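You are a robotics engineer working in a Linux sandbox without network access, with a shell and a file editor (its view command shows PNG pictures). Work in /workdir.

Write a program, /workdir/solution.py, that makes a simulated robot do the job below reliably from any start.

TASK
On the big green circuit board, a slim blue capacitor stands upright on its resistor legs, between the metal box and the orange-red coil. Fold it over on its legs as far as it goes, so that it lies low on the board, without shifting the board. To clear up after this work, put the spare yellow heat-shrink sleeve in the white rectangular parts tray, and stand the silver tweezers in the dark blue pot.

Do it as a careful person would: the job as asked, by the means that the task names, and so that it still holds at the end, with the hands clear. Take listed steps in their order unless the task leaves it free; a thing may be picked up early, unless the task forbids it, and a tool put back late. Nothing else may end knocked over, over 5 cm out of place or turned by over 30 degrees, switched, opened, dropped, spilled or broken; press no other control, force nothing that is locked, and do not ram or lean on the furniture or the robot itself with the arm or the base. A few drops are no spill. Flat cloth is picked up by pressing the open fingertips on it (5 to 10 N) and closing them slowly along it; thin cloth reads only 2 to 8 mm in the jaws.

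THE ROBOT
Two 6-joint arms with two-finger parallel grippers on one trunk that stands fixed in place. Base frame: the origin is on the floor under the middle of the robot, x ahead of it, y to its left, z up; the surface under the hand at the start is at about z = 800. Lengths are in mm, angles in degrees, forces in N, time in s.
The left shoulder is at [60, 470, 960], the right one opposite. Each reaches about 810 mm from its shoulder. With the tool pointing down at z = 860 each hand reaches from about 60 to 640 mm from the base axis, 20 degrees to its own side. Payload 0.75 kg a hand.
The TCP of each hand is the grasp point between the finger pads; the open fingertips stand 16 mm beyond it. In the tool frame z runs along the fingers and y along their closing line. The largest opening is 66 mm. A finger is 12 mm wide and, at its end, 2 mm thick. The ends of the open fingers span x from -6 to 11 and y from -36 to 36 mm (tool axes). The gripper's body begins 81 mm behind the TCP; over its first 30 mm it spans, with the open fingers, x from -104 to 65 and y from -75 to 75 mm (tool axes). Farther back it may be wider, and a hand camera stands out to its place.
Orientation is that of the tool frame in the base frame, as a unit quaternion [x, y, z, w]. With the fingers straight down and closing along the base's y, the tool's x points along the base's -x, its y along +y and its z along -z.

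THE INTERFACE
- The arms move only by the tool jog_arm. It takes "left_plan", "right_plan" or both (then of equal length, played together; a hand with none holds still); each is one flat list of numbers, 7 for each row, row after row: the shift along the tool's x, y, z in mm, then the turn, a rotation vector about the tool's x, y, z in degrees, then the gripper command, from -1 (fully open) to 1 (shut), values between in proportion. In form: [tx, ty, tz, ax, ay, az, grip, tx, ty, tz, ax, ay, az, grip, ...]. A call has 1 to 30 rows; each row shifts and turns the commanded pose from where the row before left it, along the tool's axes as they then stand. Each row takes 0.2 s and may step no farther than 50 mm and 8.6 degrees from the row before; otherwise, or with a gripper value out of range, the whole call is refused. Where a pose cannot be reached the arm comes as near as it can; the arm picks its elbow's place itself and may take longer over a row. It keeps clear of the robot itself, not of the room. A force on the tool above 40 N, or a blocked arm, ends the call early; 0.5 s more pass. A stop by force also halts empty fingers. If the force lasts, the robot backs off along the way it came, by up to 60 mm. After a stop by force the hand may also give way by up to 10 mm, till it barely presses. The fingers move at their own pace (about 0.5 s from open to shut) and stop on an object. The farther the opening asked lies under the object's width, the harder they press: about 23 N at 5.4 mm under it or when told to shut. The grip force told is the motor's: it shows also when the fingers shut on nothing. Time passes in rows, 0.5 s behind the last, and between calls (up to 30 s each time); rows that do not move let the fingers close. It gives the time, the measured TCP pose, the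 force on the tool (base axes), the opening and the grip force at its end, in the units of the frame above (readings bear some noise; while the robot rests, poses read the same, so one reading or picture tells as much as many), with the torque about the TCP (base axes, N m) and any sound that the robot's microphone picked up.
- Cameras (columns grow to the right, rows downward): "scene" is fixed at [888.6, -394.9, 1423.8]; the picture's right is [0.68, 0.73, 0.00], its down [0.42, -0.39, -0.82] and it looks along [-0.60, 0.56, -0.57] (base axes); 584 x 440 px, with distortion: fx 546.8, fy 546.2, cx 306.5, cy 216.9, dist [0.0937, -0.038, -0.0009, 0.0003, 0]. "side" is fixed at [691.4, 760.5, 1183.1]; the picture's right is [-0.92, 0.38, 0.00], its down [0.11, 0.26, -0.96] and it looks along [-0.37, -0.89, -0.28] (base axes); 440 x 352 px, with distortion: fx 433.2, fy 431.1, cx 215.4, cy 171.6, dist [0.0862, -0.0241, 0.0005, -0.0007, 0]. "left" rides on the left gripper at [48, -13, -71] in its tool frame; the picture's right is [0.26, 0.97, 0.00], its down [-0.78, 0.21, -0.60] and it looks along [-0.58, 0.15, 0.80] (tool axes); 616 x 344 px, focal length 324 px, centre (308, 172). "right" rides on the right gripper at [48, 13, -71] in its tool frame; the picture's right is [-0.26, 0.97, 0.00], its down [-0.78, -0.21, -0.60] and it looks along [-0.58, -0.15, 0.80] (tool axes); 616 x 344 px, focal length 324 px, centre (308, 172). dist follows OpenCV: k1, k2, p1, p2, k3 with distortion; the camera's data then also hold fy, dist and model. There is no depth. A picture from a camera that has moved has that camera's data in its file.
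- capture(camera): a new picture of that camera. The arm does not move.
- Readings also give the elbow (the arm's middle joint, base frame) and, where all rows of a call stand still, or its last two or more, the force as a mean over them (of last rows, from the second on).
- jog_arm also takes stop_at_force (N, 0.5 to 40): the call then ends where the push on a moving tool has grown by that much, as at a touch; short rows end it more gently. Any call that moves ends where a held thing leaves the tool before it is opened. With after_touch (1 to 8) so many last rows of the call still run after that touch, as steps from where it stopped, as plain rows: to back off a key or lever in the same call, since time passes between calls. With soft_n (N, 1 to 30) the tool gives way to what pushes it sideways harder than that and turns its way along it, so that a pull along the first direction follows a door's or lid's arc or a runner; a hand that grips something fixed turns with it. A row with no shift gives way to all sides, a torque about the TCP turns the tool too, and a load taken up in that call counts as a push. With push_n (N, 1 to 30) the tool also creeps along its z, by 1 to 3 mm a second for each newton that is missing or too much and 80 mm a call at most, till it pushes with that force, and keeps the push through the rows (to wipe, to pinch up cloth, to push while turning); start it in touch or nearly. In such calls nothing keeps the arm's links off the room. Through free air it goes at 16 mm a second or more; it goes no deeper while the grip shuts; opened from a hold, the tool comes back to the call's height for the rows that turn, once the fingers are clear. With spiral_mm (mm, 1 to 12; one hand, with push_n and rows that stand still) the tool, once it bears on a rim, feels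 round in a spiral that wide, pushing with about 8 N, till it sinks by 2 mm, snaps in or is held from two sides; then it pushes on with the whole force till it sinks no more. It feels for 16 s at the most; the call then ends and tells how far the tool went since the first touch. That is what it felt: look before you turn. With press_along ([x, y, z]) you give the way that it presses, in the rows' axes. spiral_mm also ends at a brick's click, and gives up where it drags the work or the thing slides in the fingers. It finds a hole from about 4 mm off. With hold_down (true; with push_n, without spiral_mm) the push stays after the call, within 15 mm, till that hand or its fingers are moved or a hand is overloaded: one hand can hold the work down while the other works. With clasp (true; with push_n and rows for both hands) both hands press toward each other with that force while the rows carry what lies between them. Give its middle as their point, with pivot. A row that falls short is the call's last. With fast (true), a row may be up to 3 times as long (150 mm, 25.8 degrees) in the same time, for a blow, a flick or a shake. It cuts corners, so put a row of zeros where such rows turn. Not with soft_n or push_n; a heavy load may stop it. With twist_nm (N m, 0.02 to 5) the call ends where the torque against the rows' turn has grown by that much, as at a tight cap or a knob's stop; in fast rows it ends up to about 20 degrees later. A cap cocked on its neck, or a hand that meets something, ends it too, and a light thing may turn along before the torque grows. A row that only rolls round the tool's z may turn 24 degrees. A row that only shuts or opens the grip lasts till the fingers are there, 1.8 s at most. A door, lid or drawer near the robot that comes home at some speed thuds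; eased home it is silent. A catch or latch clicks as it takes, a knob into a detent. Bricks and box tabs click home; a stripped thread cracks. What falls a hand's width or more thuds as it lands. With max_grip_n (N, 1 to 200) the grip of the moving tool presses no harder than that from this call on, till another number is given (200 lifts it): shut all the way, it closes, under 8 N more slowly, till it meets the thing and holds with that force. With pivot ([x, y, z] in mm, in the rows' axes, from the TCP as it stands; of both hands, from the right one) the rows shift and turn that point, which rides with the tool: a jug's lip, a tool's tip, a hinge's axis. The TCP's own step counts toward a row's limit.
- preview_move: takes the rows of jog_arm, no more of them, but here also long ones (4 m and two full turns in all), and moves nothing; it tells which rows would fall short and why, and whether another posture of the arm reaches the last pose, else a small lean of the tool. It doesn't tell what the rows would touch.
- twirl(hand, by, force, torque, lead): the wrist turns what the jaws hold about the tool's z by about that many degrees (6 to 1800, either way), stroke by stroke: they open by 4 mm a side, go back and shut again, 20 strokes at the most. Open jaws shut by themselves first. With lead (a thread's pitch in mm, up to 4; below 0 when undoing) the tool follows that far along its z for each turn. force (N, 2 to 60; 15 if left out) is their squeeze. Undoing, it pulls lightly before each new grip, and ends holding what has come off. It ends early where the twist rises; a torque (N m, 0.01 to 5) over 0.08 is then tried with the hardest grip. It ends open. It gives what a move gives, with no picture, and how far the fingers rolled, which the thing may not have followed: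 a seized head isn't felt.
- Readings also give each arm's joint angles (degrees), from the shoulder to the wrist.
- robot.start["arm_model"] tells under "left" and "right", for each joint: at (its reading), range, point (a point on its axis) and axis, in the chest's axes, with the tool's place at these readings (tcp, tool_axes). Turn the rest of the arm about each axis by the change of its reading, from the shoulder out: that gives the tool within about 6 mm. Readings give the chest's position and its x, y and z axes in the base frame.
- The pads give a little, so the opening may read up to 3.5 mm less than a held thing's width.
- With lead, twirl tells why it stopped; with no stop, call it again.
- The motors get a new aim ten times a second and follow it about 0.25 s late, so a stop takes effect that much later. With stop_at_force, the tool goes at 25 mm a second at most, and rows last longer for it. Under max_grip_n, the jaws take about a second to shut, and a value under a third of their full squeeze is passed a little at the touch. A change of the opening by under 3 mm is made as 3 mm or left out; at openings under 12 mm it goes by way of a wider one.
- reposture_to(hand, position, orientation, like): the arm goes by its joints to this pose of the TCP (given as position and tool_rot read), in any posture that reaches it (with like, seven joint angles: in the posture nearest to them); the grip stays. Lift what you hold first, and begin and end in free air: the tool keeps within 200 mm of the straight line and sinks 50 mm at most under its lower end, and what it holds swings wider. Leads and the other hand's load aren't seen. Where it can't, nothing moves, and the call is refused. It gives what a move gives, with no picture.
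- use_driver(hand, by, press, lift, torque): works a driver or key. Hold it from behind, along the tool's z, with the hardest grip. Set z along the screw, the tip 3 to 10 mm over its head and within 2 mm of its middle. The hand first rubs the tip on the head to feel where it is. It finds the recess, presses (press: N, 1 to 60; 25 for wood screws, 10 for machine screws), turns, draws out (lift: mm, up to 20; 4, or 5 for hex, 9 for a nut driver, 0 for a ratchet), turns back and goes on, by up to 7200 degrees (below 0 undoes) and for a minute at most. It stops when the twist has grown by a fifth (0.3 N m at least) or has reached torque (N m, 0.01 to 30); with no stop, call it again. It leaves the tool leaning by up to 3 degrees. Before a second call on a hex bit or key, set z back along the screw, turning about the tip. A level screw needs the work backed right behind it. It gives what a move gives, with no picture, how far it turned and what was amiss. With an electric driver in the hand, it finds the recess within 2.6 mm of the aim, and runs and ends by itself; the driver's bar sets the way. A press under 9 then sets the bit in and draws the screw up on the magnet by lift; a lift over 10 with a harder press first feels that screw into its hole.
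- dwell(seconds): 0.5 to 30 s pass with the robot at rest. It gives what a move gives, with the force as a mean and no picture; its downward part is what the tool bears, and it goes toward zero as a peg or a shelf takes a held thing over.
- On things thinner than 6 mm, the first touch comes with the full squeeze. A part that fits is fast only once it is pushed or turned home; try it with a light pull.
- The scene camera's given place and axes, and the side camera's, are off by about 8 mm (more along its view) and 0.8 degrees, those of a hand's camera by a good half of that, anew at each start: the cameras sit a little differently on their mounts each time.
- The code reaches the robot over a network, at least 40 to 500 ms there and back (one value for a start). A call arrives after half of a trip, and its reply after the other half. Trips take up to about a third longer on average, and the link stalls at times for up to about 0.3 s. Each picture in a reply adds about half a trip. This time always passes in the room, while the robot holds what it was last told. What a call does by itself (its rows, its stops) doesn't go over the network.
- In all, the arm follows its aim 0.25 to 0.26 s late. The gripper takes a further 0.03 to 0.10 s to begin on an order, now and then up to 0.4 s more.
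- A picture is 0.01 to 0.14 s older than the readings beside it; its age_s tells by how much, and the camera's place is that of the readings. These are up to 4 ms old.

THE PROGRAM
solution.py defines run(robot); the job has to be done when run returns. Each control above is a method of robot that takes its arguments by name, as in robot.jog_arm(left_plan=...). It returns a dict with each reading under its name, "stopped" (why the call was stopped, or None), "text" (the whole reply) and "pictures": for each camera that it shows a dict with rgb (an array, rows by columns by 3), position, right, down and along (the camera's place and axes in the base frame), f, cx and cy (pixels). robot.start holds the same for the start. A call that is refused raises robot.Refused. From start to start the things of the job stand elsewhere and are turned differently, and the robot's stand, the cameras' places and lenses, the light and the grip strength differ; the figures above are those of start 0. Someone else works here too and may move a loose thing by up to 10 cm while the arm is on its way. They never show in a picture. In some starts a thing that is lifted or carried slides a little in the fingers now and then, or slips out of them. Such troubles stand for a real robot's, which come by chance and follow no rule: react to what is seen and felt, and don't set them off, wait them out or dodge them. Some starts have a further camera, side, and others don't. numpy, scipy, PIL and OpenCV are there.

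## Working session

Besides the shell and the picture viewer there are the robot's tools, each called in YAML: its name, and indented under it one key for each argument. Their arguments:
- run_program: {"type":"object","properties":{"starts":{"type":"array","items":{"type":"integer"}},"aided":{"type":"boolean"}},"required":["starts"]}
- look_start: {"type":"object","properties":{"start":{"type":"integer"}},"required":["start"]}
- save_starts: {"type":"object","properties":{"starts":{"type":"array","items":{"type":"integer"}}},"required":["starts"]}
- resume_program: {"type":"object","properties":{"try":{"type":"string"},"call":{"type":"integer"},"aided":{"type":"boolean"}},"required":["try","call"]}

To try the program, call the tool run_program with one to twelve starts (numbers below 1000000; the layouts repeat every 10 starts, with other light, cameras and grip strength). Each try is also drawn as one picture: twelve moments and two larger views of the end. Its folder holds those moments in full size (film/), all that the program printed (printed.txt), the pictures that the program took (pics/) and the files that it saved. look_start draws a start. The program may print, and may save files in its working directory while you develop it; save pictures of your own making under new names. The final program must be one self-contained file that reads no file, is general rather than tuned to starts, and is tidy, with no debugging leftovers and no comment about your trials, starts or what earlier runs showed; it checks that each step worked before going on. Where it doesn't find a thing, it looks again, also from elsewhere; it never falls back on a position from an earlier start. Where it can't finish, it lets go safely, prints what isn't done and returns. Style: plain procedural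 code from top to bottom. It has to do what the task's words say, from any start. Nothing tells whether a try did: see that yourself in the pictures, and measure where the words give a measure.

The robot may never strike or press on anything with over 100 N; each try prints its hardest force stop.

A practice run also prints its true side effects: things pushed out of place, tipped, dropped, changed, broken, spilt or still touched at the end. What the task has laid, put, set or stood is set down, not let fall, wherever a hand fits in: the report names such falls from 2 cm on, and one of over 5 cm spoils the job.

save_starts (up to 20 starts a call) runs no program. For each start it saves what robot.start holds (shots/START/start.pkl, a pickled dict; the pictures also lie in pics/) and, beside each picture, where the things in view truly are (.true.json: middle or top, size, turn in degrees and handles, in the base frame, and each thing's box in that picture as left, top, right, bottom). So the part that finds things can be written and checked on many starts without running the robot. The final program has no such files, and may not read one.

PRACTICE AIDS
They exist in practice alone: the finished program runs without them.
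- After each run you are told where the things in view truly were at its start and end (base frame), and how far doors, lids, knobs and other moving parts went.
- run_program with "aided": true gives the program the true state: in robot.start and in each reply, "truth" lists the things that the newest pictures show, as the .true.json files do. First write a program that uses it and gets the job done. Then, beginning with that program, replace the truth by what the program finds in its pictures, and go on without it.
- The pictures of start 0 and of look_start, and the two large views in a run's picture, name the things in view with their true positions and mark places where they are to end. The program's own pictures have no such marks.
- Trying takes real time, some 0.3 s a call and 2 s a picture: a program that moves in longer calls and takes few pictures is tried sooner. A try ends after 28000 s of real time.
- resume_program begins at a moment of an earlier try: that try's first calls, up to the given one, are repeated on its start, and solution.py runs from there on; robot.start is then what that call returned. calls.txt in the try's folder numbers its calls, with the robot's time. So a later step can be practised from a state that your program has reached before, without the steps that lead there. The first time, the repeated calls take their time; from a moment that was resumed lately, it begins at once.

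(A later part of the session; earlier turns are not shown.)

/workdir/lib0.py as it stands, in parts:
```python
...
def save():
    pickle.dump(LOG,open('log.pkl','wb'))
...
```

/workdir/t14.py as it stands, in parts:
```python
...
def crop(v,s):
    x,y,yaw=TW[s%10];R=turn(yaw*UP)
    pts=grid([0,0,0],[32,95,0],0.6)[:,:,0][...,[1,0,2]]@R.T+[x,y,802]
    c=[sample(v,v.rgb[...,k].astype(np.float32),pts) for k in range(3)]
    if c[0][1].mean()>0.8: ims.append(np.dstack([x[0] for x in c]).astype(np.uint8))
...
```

View /workdir/runs/061_start214/film.png

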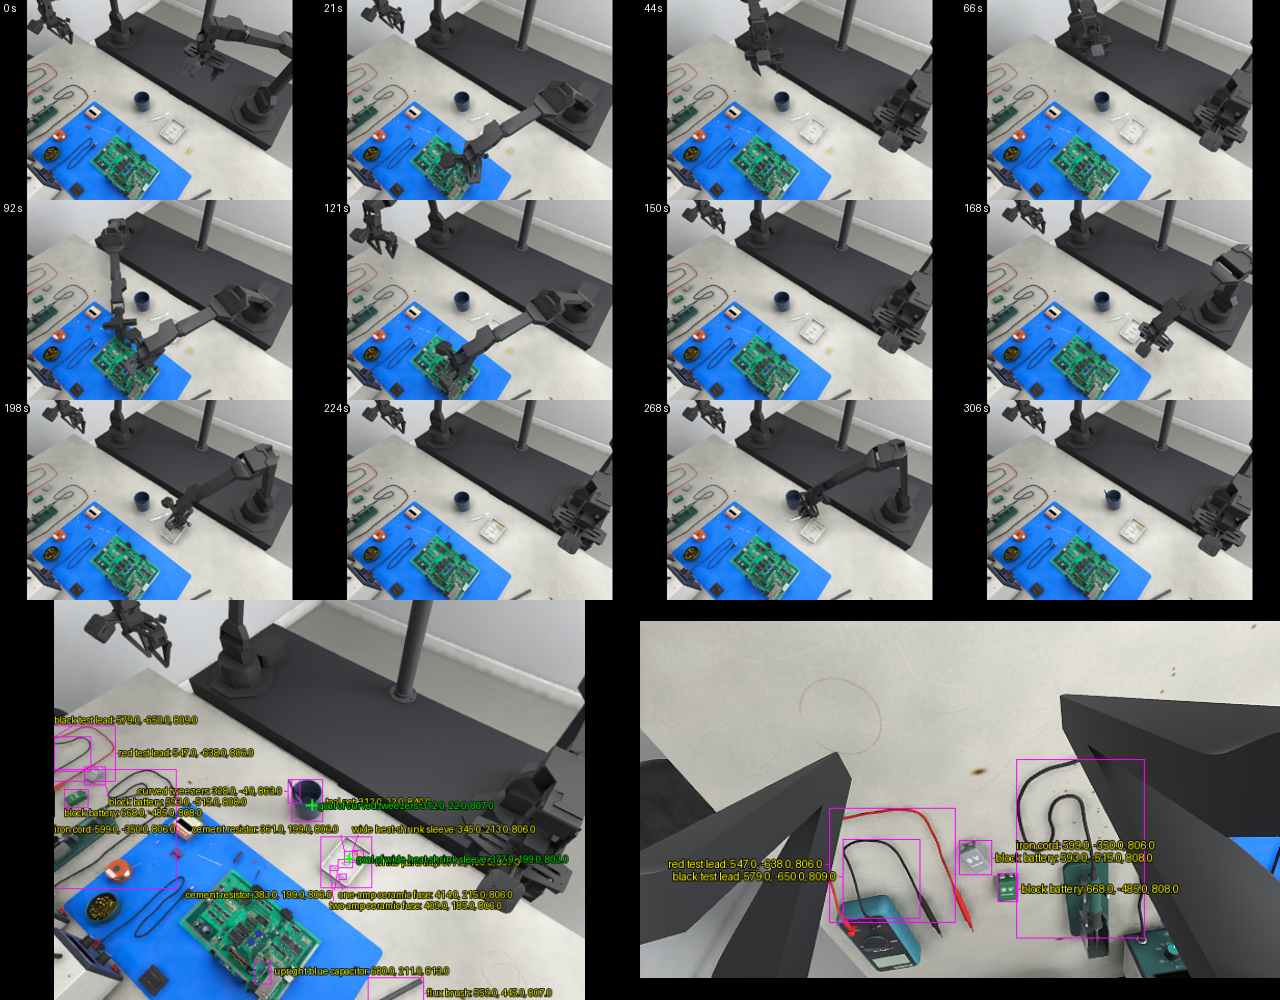

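```bash
cd /workdir && python - <<'E'
import glob,cv2,numpy as np
fs=sorted(glob.glob('runs/061_start214/pics/*_scene.png'))
ims=[]
for f in fs:
    im=cv2.resize(cv2.imread(f),(292,220));cv2.putText(im,f.split('/')[-1][:3],(3,16),0,0.6,(0,255,255),2);ims.append(im)
while len(ims)%4: ims.append(0*ims[0])
cv2.imwrite('s214.png',np.vstack([np.hstack(ims[i:i+4]) for i in range(0,len(ims),4)]));print(len(fs))
E
```

```text
19
```

View /workdir/s214.png

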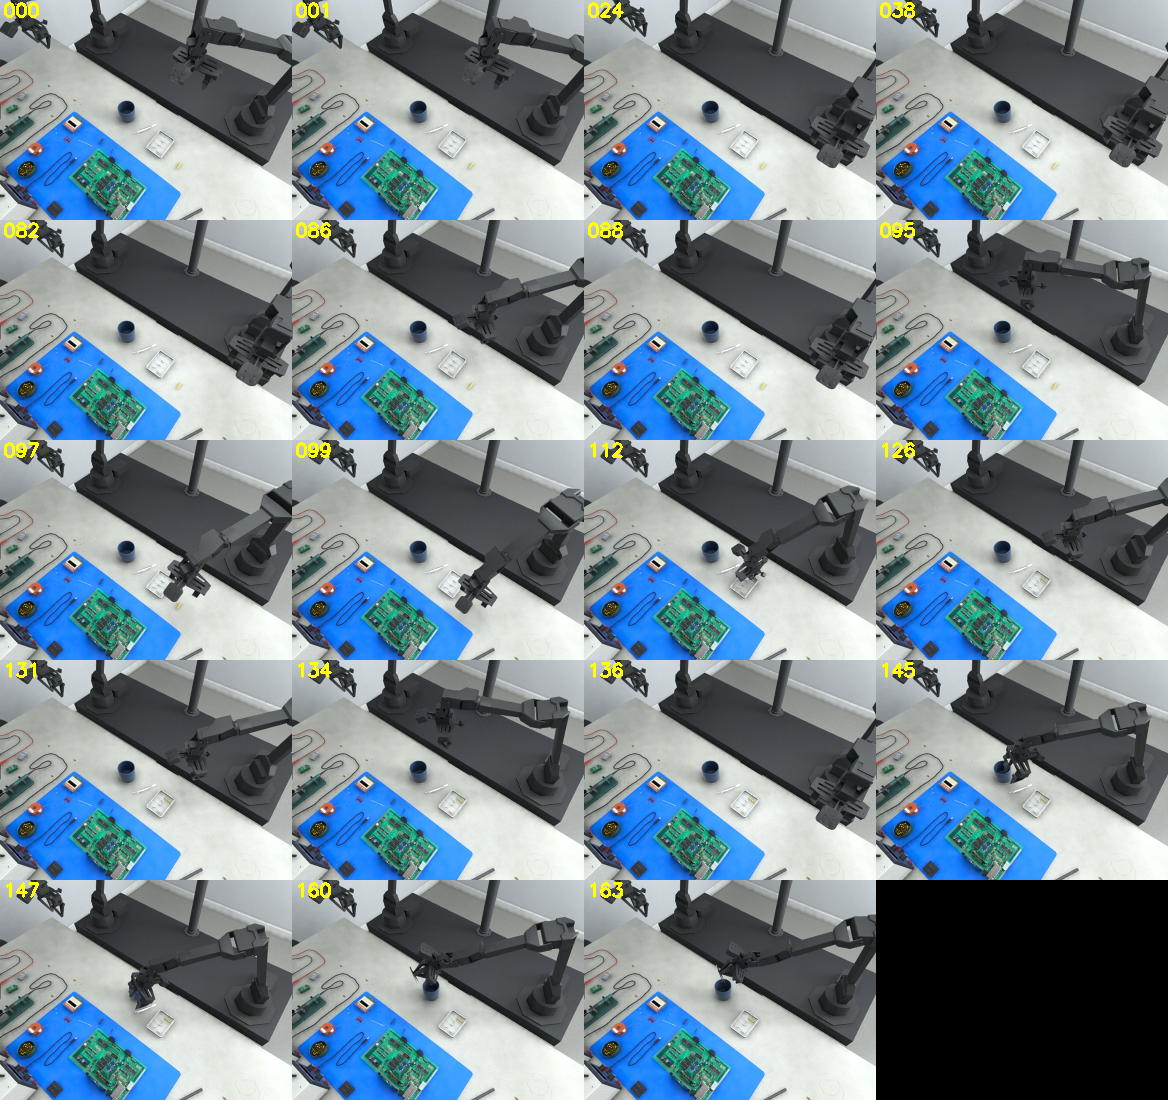

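```bash
cd /workdir && cmp solution.py final_v4.py && echo same && wc solution.py && ls runs | tail -15 && ls runs/061_start214 && sed -n 1,200p runs/061_start214/printed.txt
```

```text
same
 1354  8146 65027 solution.py
058_start108
058_start109
059_start103
059_start106
060_start106
061_start210
061_start211
061_start212
061_start213
061_start214
061_start215
061_start216
061_start217
061_start218
061_start219
calls.txt
film
film.png
pics
printed.txt
solution.py
Done: fold the capacitor over
Done: put the sleeve in the tray
Done: stand the tweezers in the pot
```

```bash
cd /workdir && wc -l runs/061_start214/calls.txt && sed -n 110,175p runs/061_start214/calls.txt | cut -c1-260
```

```text
147 runs/061_start214/calls.txt
110 219.1 s capture
111 219.4 s capture
112 224.4 s jog_arm
113 224.5 s capture
114 224.6 s capture
115 235.7 s jog_arm
116 235.8 s capture
117 240.5 s jog_arm
118 240.7 s capture
119 249.8 s jog_arm
120 250.8 s jog_arm
121 250.9 s capture
122 254.4 s jog_arm
123 254.5 s capture
124 255.5 s capture
125 259.1 s jog_arm
126 262.3 s jog_arm
127 263.9 s jog_arm
128 265.5 s jog_arm
129 266.9 s jog_arm
130 268.0 s jog_arm
131 269.4 s jog_arm
132 271.2 s jog_arm
133 277.7 s jog_arm
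134 280.2 s jog_arm
135 280.3 s capture
136 282.6 s jog_arm
137 285.3 s jog_arm
138 285.4 s capture
139 288.8 s jog_arm
140 290.8 s jog_arm
141 292.1 s jog_arm
142 295.5 s jog_arm
143 296.9 s jog_arm
144 297.7 s jog_arm
145 301.7 s jog_arm
146 301.7 s capture
147 306.5 s jog_arm
```

```bash
cd /workdir && cat > solution.py <<'EOF'
def run(robot):
    r = robot.capture(camera="scene")
    print("time", r["time"], "left", r["left_position"], "right", r["right_position"])
    for t in r.get("truth", []):
        print(t)
EOF
```

```text
(no output)
```

resume_program:
  try: "061_start214"
  call: 132
  aided: true

```text
start 214: the program crashed; ended at 271 s after 1 calls; force stops 1, the hardest at 40 N; side effects: tweezers is still touched; tweezers leaf is still touched; picture: runs/062_start214/film.png
truly, at the start (base frame, mm): upright blue capacitor middle [663.0, 211.0, 824.0], turned to -0.0 degrees (shut 0.0, open 68.0); wide heat-shrink sleeve middle [410.0, 320.0, 803.0], turned -90.0 degrees; white parts tray top [380.0, 200.0, 803.0], turned -90.0 degrees; curved tweezers middle [363.0, 93.0, 801.0], turned 153.0 degrees; tool pot middle [357.0, -18.0, 840.0], turned 47.0 degrees; block battery middle [593.0, -515.0, 808.0], turned 105.0 degrees; red test lead middle [547.0, -638.0, 806.0]; iron cord middle [599.0, -350.0, 806.0]; black test lead middle [579.0, -650.0, 809.0]; block battery middle [668.0, -485.0, 808.0], turned 80.0 degrees; cement resistor middle [362.0, 200.0, 806.0], turned -96.0 degrees; cement resistor middle [386.0, 200.0, 806.0], turned -82.0 degrees; white parts tray middle [380.0, 200.0, 807.0], turned -90.0 degrees; soldering iron middle [723.0, -370.0, 840.0], turned -90.0 degrees; one-amp ceramic fuse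 middle [416.0, 216.0, 806.0], turned -90.0 degrees; two-amp ceramic fuse middle [410.0, 186.0, 806.0], turned -70.0 degrees
truly, at the end (base frame, mm): upright blue capacitor middle [680.0, 211.0, 813.0], turned to 68.0 degrees (shut 0.0, open 68.0); wide heat-shrink sleeve middle [345.0, 213.0, 806.0], turned 168.0 degrees; white parts tray top [377.0, 199.0, 803.0], turned -90.0 degrees; curved tweezers middle [361.0, 89.0, 828.0], turned 150.0 degrees; tool pot middle [312.0, 22.0, 840.0], turned 46.0 degrees; tweezers leaf middle [361.0, 89.0, 832.0], turned to 5.0 degrees (shut 5.0, open 0.0); cement resistor middle [361.0, 199.0, 806.0], turned -96.0 degrees; white parts tray middle [377.0, 199.0, 807.0], turned -90.0 degrees; cement resistor middle [383.0, 199.0, 806.0], turned -82.0 degrees; two-amp ceramic fuse middle [409.0, 185.0, 806.0], turned -70.0 degrees; one-amp ceramic fuse middle [414.0, 215.0, 806.0], turned -86.0 degrees; wide heat-shrink sleeve middle [534.0, -22.0, 805.0], turned -80.0 degrees; processor chip middle [599.0, 58.0, 811.0], turned -90.0 degrees; bus buffer chip middle [629.0, 119.0, 811.0], turned -90.0 degrees; video chip middle [609.0, 222.0, 811.0], turned -90.0 degrees; phase trimmer wheel middle [636.0, 149.0, 810.0], turned to 0.0 degrees (shut -130.0, open 130.0)
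truly, parts that move: upright blue capacitor turns from 0 (shut) to 68 (open) degrees: -0 at the start, -0 to 68 on the way, 68 at the end; tweezers leaf turns from 5 (shut) to 0 (open) degrees: 5 at the start, 4.9 to 5 on the way, 5 at the end; phase trimmer wheel turns from -130 (shut) to 130 (open) degrees: -0 at the start, -0 to -0 on the way, 0 at the end; hue trimmer wheel turns from -130 (shut) to 130 (open) degrees: -0 at the start, -0 to -0 on the way, 0 at the end; reset button slides from 0 (shut) to 2 (open) mm: -0 at the start, -0 to -0 on the way, -0 at the end; fume fan switch slides from 0 (shut) to 12 (open) mm: 0 at the start, 0 to 0 on the way, 0 at the end
Traceback (most recent call last):
  File "solution.py", line 3, in run
    print("time", r["time"], "left", r["left_position"], "right", r["right_position"])
                  ~^^^^^^^^
KeyError: 'time'
```

```bash
cd /workdir && cat > solution.py <<'EOF'
def run(robot):
    s = robot.start
    print({k: s[k] for k in s if k in ("time", "left_position", "right_position", "stopped", "left_contact_force", "right_contact_force")})
EOF
```

```text
(no output)
```

resume_program:
  try: "061_start214"
  call: 125
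  aided: true

```text
start 214: the program ran to its end; ended at 259 s after 0 calls; force stops 1, the hardest at 40 N; side effects: none; picture: runs/063_start214/film.png
truly, at the start (base frame, mm): upright blue capacitor middle [663.0, 211.0, 824.0], turned to -0.0 degrees (shut 0.0, open 68.0); wide heat-shrink sleeve middle [410.0, 320.0, 803.0], turned -90.0 degrees; white parts tray top [380.0, 200.0, 803.0], turned -90.0 degrees; curved tweezers middle [363.0, 93.0, 801.0], turned 153.0 degrees; tool pot middle [357.0, -18.0, 840.0], turned 47.0 degrees; block battery middle [593.0, -515.0, 808.0], turned 105.0 degrees; red test lead middle [547.0, -638.0, 806.0]; iron cord middle [599.0, -350.0, 806.0]; black test lead middle [579.0, -650.0, 809.0]; block battery middle [668.0, -485.0, 808.0], turned 80.0 degrees; cement resistor middle [362.0, 200.0, 806.0], turned -96.0 degrees; cement resistor middle [386.0, 200.0, 806.0], turned -82.0 degrees; white parts tray middle [380.0, 200.0, 807.0], turned -90.0 degrees; soldering iron middle [723.0, -370.0, 840.0], turned -90.0 degrees; one-amp ceramic fuse middle [416.0, 216.0, 806.0], turned -90.0 degrees; two-amp ceramic fuse middle [410.0, 186.0, 806.0], turned -70.0 degrees
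truly, at the end (base frame, mm): upright blue capacitor middle [680.0, 211.0, 813.0], turned to 68.0 degrees (shut 0.0, open 68.0); wide heat-shrink sleeve middle [345.0, 213.0, 806.0], turned 168.0 degrees; white parts tray top [377.0, 199.0, 803.0], turned -90.0 degrees; curved tweezers middle [363.0, 93.0, 801.0], turned 153.0 degrees; tool pot middle [312.0, 22.0, 840.0], turned 46.0 degrees; tweezers leaf middle [363.0, 93.0, 805.0], turned to 5.0 degrees (shut 5.0, open 0.0); two-amp ceramic fuse middle [409.0, 185.0, 806.0], turned -70.0 degrees; cement resistor middle [383.0, 199.0, 806.0], turned -82.0 degrees; white parts tray middle [377.0, 199.0, 807.0], turned -90.0 degrees; cement resistor middle [361.0, 199.0, 806.0], turned -96.0 degrees; one-amp ceramic fuse middle [414.0, 215.0, 806.0], turned -86.0 degrees; wide heat-shrink sleeve middle [534.0, -22.0, 805.0], turned -80.0 degrees; processor chip middle [599.0, 58.0, 811.0], turned -90.0 degrees; bus buffer chip middle [629.0, 119.0, 811.0], turned -90.0 degrees; phase trimmer wheel middle [636.0, 149.0, 810.0], turned to 0.0 degrees (shut -130.0, open 130.0); ram two memory chip middle [649.0, 115.0, 811.0], turned -90.0 degrees
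truly, parts that move: upright blue capacitor turns from 0 (shut) to 68 (open) degrees: -0 at the start, -0 to 68 on the way, 68 at the end; tweezers leaf turns from 5 (shut) to 0 (open) degrees: 5 at the start, 5 to 5 on the way, 5 at the end; phase trimmer wheel turns from -130 (shut) to 130 (open) degrees: -0 at the start, -0 to -0 on the way, 0 at the end; hue trimmer wheel turns from -130 (shut) to 130 (open) degrees: -0 at the start, -0 to -0 on the way, 0 at the end; reset button slides from 0 (shut) to 2 (open) mm: -0 at the start, -0 to -0 on the way, -0 at the end; fume fan switch slides from 0 (shut) to 12 (open) mm: 0 at the start, 0 to 0 on the way, 0 at the end
{'stopped': None, 'time': 259.1, 'left_position': [394.0, 66.0, 916.2], 'left_contact_force': [-5.0, 6.2, 2.1], 'right_position': [312.6, -471.3, 1050.0], 'right_contact_force': [0.9, -0.6, 0.0]}
```

resume_program:
  try: "061_start214"
  call: 124
  aided: true

```text
start 214: the program ran to its end; ended at 256 s after 0 calls; force stops 1, the hardest at 40 N; side effects: none; picture: runs/064_start214/film.png
truly, at the start (base frame, mm): upright blue capacitor middle [663.0, 211.0, 824.0], turned to -0.0 degrees (shut 0.0, open 68.0); wide heat-shrink sleeve middle [410.0, 320.0, 803.0], turned -90.0 degrees; white parts tray top [380.0, 200.0, 803.0], turned -90.0 degrees; curved tweezers middle [363.0, 93.0, 801.0], turned 153.0 degrees; tool pot middle [357.0, -18.0, 840.0], turned 47.0 degrees; block battery middle [593.0, -515.0, 808.0], turned 105.0 degrees; red test lead middle [547.0, -638.0, 806.0]; iron cord middle [599.0, -350.0, 806.0]; black test lead middle [579.0, -650.0, 809.0]; block battery middle [668.0, -485.0, 808.0], turned 80.0 degrees; cement resistor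 middle [362.0, 200.0, 806.0], turned -96.0 degrees; cement resistor middle [386.0, 200.0, 806.0], turned -82.0 degrees; white parts tray middle [380.0, 200.0, 807.0], turned -90.0 degrees; soldering iron middle [723.0, -370.0, 840.0], turned -90.0 degrees; one-amp ceramic fuse middle [416.0, 216.0, 806.0], turned -90.0 degrees; two-amp ceramic fuse middle [410.0, 186.0, 806.0], turned -70.0 degrees
truly, at the end (base frame, mm): upright blue capacitor middle [680.0, 211.0, 813.0], turned to 68.0 degrees (shut 0.0, open 68.0); wide heat-shrink sleeve middle [345.0, 213.0, 806.0], turned 168.0 degrees; white parts tray top [377.0, 199.0, 803.0], turned -90.0 degrees; curved tweezers middle [363.0, 93.0, 801.0], turned 153.0 degrees; tool pot middle [312.0, 22.0, 840.0], turned 46.0 degrees; tweezers leaf middle [363.0, 93.0, 805.0], turned to 5.0 degrees (shut 5.0, open 0.0); two-amp ceramic fuse middle [409.0, 185.0, 806.0], turned -70.0 degrees; cement resistor middle [383.0, 199.0, 806.0], turned -82.0 degrees; white parts tray middle [377.0, 199.0, 807.0], turned -90.0 degrees; cement resistor middle [361.0, 199.0, 806.0], turned -96.0 degrees; one-amp ceramic fuse middle [414.0, 215.0, 806.0], turned -86.0 degrees; wide heat-shrink sleeve middle [534.0, -22.0, 805.0], turned -80.0 degrees; processor chip middle [599.0, 58.0, 811.0], turned -90.0 degrees; bus buffer chip middle [629.0, 119.0, 811.0], turned -90.0 degrees; phase trimmer wheel middle [636.0, 149.0, 810.0], turned to 0.0 degrees (shut -130.0, open 130.0); ram two memory chip middle [649.0, 115.0, 811.0], turned -90.0 degrees
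truly, parts that move: upright blue capacitor turns from 0 (shut) to 68 (open) degrees: -0 at the start, -0 to 68 on the way, 68 at the end; tweezers leaf turns from 5 (shut) to 0 (open) degrees: 5 at the start, 5 to 5 on the way, 5 at the end; phase trimmer wheel turns from -130 (shut) to 130 (open) degrees: -0 at the start, -0 to -0 on the way, 0 at the end; hue trimmer wheel turns from -130 (shut) to 130 (open) degrees: -0 at the start, -0 to -0 on the way, 0 at the end; reset button slides from 0 (shut) to 2 (open) mm: -0 at the start, -0 to -0 on the way, -0 at the end; fume fan switch slides from 0 (shut) to 12 (open) mm: 0 at the start, 0 to 0 on the way, 0 at the end
{'stopped': None, 'time': 255.5, 'left_position': [394.0, 65.6, 917.5], 'left_contact_force': [0.7, -1.2, 5.0], 'right_position': [312.4, -471.2, 1050.0], 'right_contact_force': [0.5, -0.2, 0.1]}
```

resume_program:
  try: "061_start214"
  call: 121
  aided: true

```text
start 214: the program ran to its end; ended at 251 s after 0 calls; force stops 1, the hardest at 40 N; side effects: none; picture: runs/065_start214/film.png
truly, at the start (base frame, mm): upright blue capacitor middle [663.0, 211.0, 824.0], turned to -0.0 degrees (shut 0.0, open 68.0); wide heat-shrink sleeve middle [410.0, 320.0, 803.0], turned -90.0 degrees; white parts tray top [380.0, 200.0, 803.0], turned -90.0 degrees; curved tweezers middle [363.0, 93.0, 801.0], turned 153.0 degrees; tool pot middle [357.0, -18.0, 840.0], turned 47.0 degrees; block battery middle [593.0, -515.0, 808.0], turned 105.0 degrees; red test lead middle [547.0, -638.0, 806.0]; iron cord middle [599.0, -350.0, 806.0]; black test lead middle [579.0, -650.0, 809.0]; block battery middle [668.0, -485.0, 808.0], turned 80.0 degrees; cement resistor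 middle [362.0, 200.0, 806.0], turned -96.0 degrees; cement resistor middle [386.0, 200.0, 806.0], turned -82.0 degrees; white parts tray middle [380.0, 200.0, 807.0], turned -90.0 degrees; soldering iron middle [723.0, -370.0, 840.0], turned -90.0 degrees; one-amp ceramic fuse middle [416.0, 216.0, 806.0], turned -90.0 degrees; two-amp ceramic fuse middle [410.0, 186.0, 806.0], turned -70.0 degrees
truly, at the end (base frame, mm): upright blue capacitor middle [680.0, 211.0, 813.0], turned to 68.0 degrees (shut 0.0, open 68.0); wide heat-shrink sleeve middle [345.0, 213.0, 806.0], turned 168.0 degrees; white parts tray top [377.0, 199.0, 803.0], turned -90.0 degrees; curved tweezers middle [363.0, 93.0, 801.0], turned 153.0 degrees; tool pot middle [357.0, -18.0, 840.0], turned 47.0 degrees; tweezers leaf middle [363.0, 93.0, 805.0], turned to 5.0 degrees (shut 5.0, open 0.0); two-amp ceramic fuse middle [409.0, 185.0, 806.0], turned -70.0 degrees; cement resistor middle [383.0, 199.0, 806.0], turned -82.0 degrees; white parts tray middle [377.0, 199.0, 807.0], turned -90.0 degrees; cement resistor middle [361.0, 199.0, 806.0], turned -96.0 degrees; one-amp ceramic fuse middle [414.0, 215.0, 806.0], turned -86.0 degrees; wide heat-shrink sleeve middle [534.0, -22.0, 805.0], turned -80.0 degrees; processor chip middle [599.0, 58.0, 811.0], turned -90.0 degrees; bus buffer chip middle [629.0, 119.0, 811.0], turned -90.0 degrees; phase trimmer wheel middle [636.0, 149.0, 810.0], turned to 0.0 degrees (shut -130.0, open 130.0); ram two memory chip middle [649.0, 115.0, 811.0], turned -90.0 degrees
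truly, parts that move: upright blue capacitor turns from 0 (shut) to 68 (open) degrees: -0 at the start, -0 to 68 on the way, 68 at the end; tweezers leaf turns from 5 (shut) to 0 (open) degrees: 5 at the start, 5 to 5 on the way, 5 at the end; phase trimmer wheel turns from -130 (shut) to 130 (open) degrees: -0 at the start, -0 to -0 on the way, 0 at the end; hue trimmer wheel turns from -130 (shut) to 130 (open) degrees: -0 at the start, -0 to -0 on the way, 0 at the end; reset button slides from 0 (shut) to 2 (open) mm: -0 at the start, -0 to -0 on the way, -0 at the end; fume fan switch slides from 0 (shut) to 12 (open) mm: 0 at the start, 0 to 0 on the way, 0 at the end
{'stopped': None, 'time': 250.9, 'left_position': [391.6, 62.2, 959.0], 'left_contact_force': [-7.8, 10.0, -0.3], 'right_position': [312.4, -471.3, 1050.0], 'right_contact_force': [-0.1, 0.1, 0.2]}
```

```bash
cd /workdir && ls runs/061_start214/pics | tail -70 | grep png
```

```text
048_right.png
054_left.png
074_left.png
077_left.png
079_left.png
082_scene.png
083_side.png
085_left.png
086_scene.png
088_scene.png
089_side.png
091_left.png
094_left.png
095_scene.png
097_scene.png
099_scene.png
100_left.png
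112_scene.png
125_left.png
126_scene.png
128_left.png
130_left.png
131_scene.png
133_left.png
134_scene.png
136_scene.png
137_side.png
139_left.png
142_left.png
145_scene.png
147_scene.png
148_left.png
160_scene.png
163_scene.png
172_left.png
```

resume_program:
  try: "061_start214"
  call: 122
  aided: true

```text
start 214: the program ran to its end; ended at 254 s after 0 calls; force stops 0; side effects: none; picture: runs/066_start214/film.png
truly, at the start (base frame, mm): upright blue capacitor middle [663.0, 211.0, 824.0], turned to -0.0 degrees (shut 0.0, open 68.0); wide heat-shrink sleeve middle [410.0, 320.0, 803.0], turned -90.0 degrees; white parts tray top [380.0, 200.0, 803.0], turned -90.0 degrees; curved tweezers middle [363.0, 93.0, 801.0], turned 153.0 degrees; tool pot middle [357.0, -18.0, 840.0], turned 47.0 degrees; block battery middle [593.0, -515.0, 808.0], turned 105.0 degrees; red test lead middle [547.0, -638.0, 806.0]; iron cord middle [599.0, -350.0, 806.0]; black test lead middle [579.0, -650.0, 809.0]; block battery middle [668.0, -485.0, 808.0], turned 80.0 degrees; cement resistor middle [362.0, 200.0, 806.0], turned -96.0 degrees; cement resistor middle [386.0, 200.0, 806.0], turned -82.0 degrees; white parts tray middle [380.0, 200.0, 807.0], turned -90.0 degrees; soldering iron middle [723.0, -370.0, 840.0], turned -90.0 degrees; one-amp ceramic fuse middle [416.0, 216.0, 806.0], turned -90.0 degrees; two-amp ceramic fuse middle [410.0, 186.0, 806.0], turned -70.0 degrees
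truly, at the end (base frame, mm): upright blue capacitor middle [680.0, 211.0, 813.0], turned to 68.0 degrees (shut 0.0, open 68.0); wide heat-shrink sleeve middle [345.0, 213.0, 806.0], turned 168.0 degrees; white parts tray top [377.0, 199.0, 803.0], turned -90.0 degrees; curved tweezers middle [363.0, 93.0, 801.0], turned 153.0 degrees; tool pot middle [312.0, 22.0, 840.0], turned 46.0 degrees; tweezers leaf middle [363.0, 93.0, 805.0], turned to 5.0 degrees (shut 5.0, open 0.0); two-amp ceramic fuse middle [409.0, 185.0, 806.0], turned -70.0 degrees; cement resistor middle [383.0, 199.0, 806.0], turned -82.0 degrees; white parts tray middle [377.0, 199.0, 807.0], turned -90.0 degrees; cement resistor middle [361.0, 199.0, 806.0], turned -96.0 degrees; one-amp ceramic fuse middle [414.0, 215.0, 806.0], turned -86.0 degrees; wide heat-shrink sleeve middle [534.0, -22.0, 805.0], turned -80.0 degrees; processor chip middle [599.0, 58.0, 811.0], turned -90.0 degrees; bus buffer chip middle [629.0, 119.0, 811.0], turned -90.0 degrees; phase trimmer wheel middle [636.0, 149.0, 810.0], turned to 0.0 degrees (shut -130.0, open 130.0); ram two memory chip middle [649.0, 115.0, 811.0], turned -90.0 degrees
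truly, parts that move: upright blue capacitor turns from 0 (shut) to 68 (open) degrees: -0 at the start, -0 to 68 on the way, 68 at the end; tweezers leaf turns from 5 (shut) to 0 (open) degrees: 5 at the start, 5 to 5 on the way, 5 at the end; phase trimmer wheel turns from -130 (shut) to 130 (open) degrees: 0 at the start, 0 to 0 on the way, 0 at the end
{'stopped': None, 'time': 254.4, 'left_position': [394.0, 65.3, 917.8], 'left_contact_force': [0.3, -1.2, 6.1], 'right_position': [312.6, -471.3, 1050.0], 'right_contact_force': [1.0, -0.6, 0.0]}
```

```bash
cd /workdir && python3 -c "
from PIL import Image
a=[Image.open('runs/061_start214/pics/%s_scene.png'%n).convert('RGB') for n in ('145','147','160')]
W=Image.new('RGB',(3*600,500))
for i,im in enumerate(a):
    W.paste(im.crop((170,60,410,260)).resize((600,500),Image.LANCZOS),(600*i,0))
W.save('chk214.png')
"
```

```text
(no output)
```

```bash
cd /workdir && cp final_v4.py solution.py && cmp solution.py final_v4.py && echo restored && ls runs/066_start214 runs/066_start214/film
```

```text
restored
runs/066_start214:
calls.txt
film
film.png
printed.txt
solution.py

runs/066_start214/film:
00_251s.png
01_251s.png
02_251s.png
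03_251s.png
04_251s.png
05_251s.png
06_254s.png
07_254s.png
08_254s.png
09_254s.png
10_254s.png
11_254s.png
```

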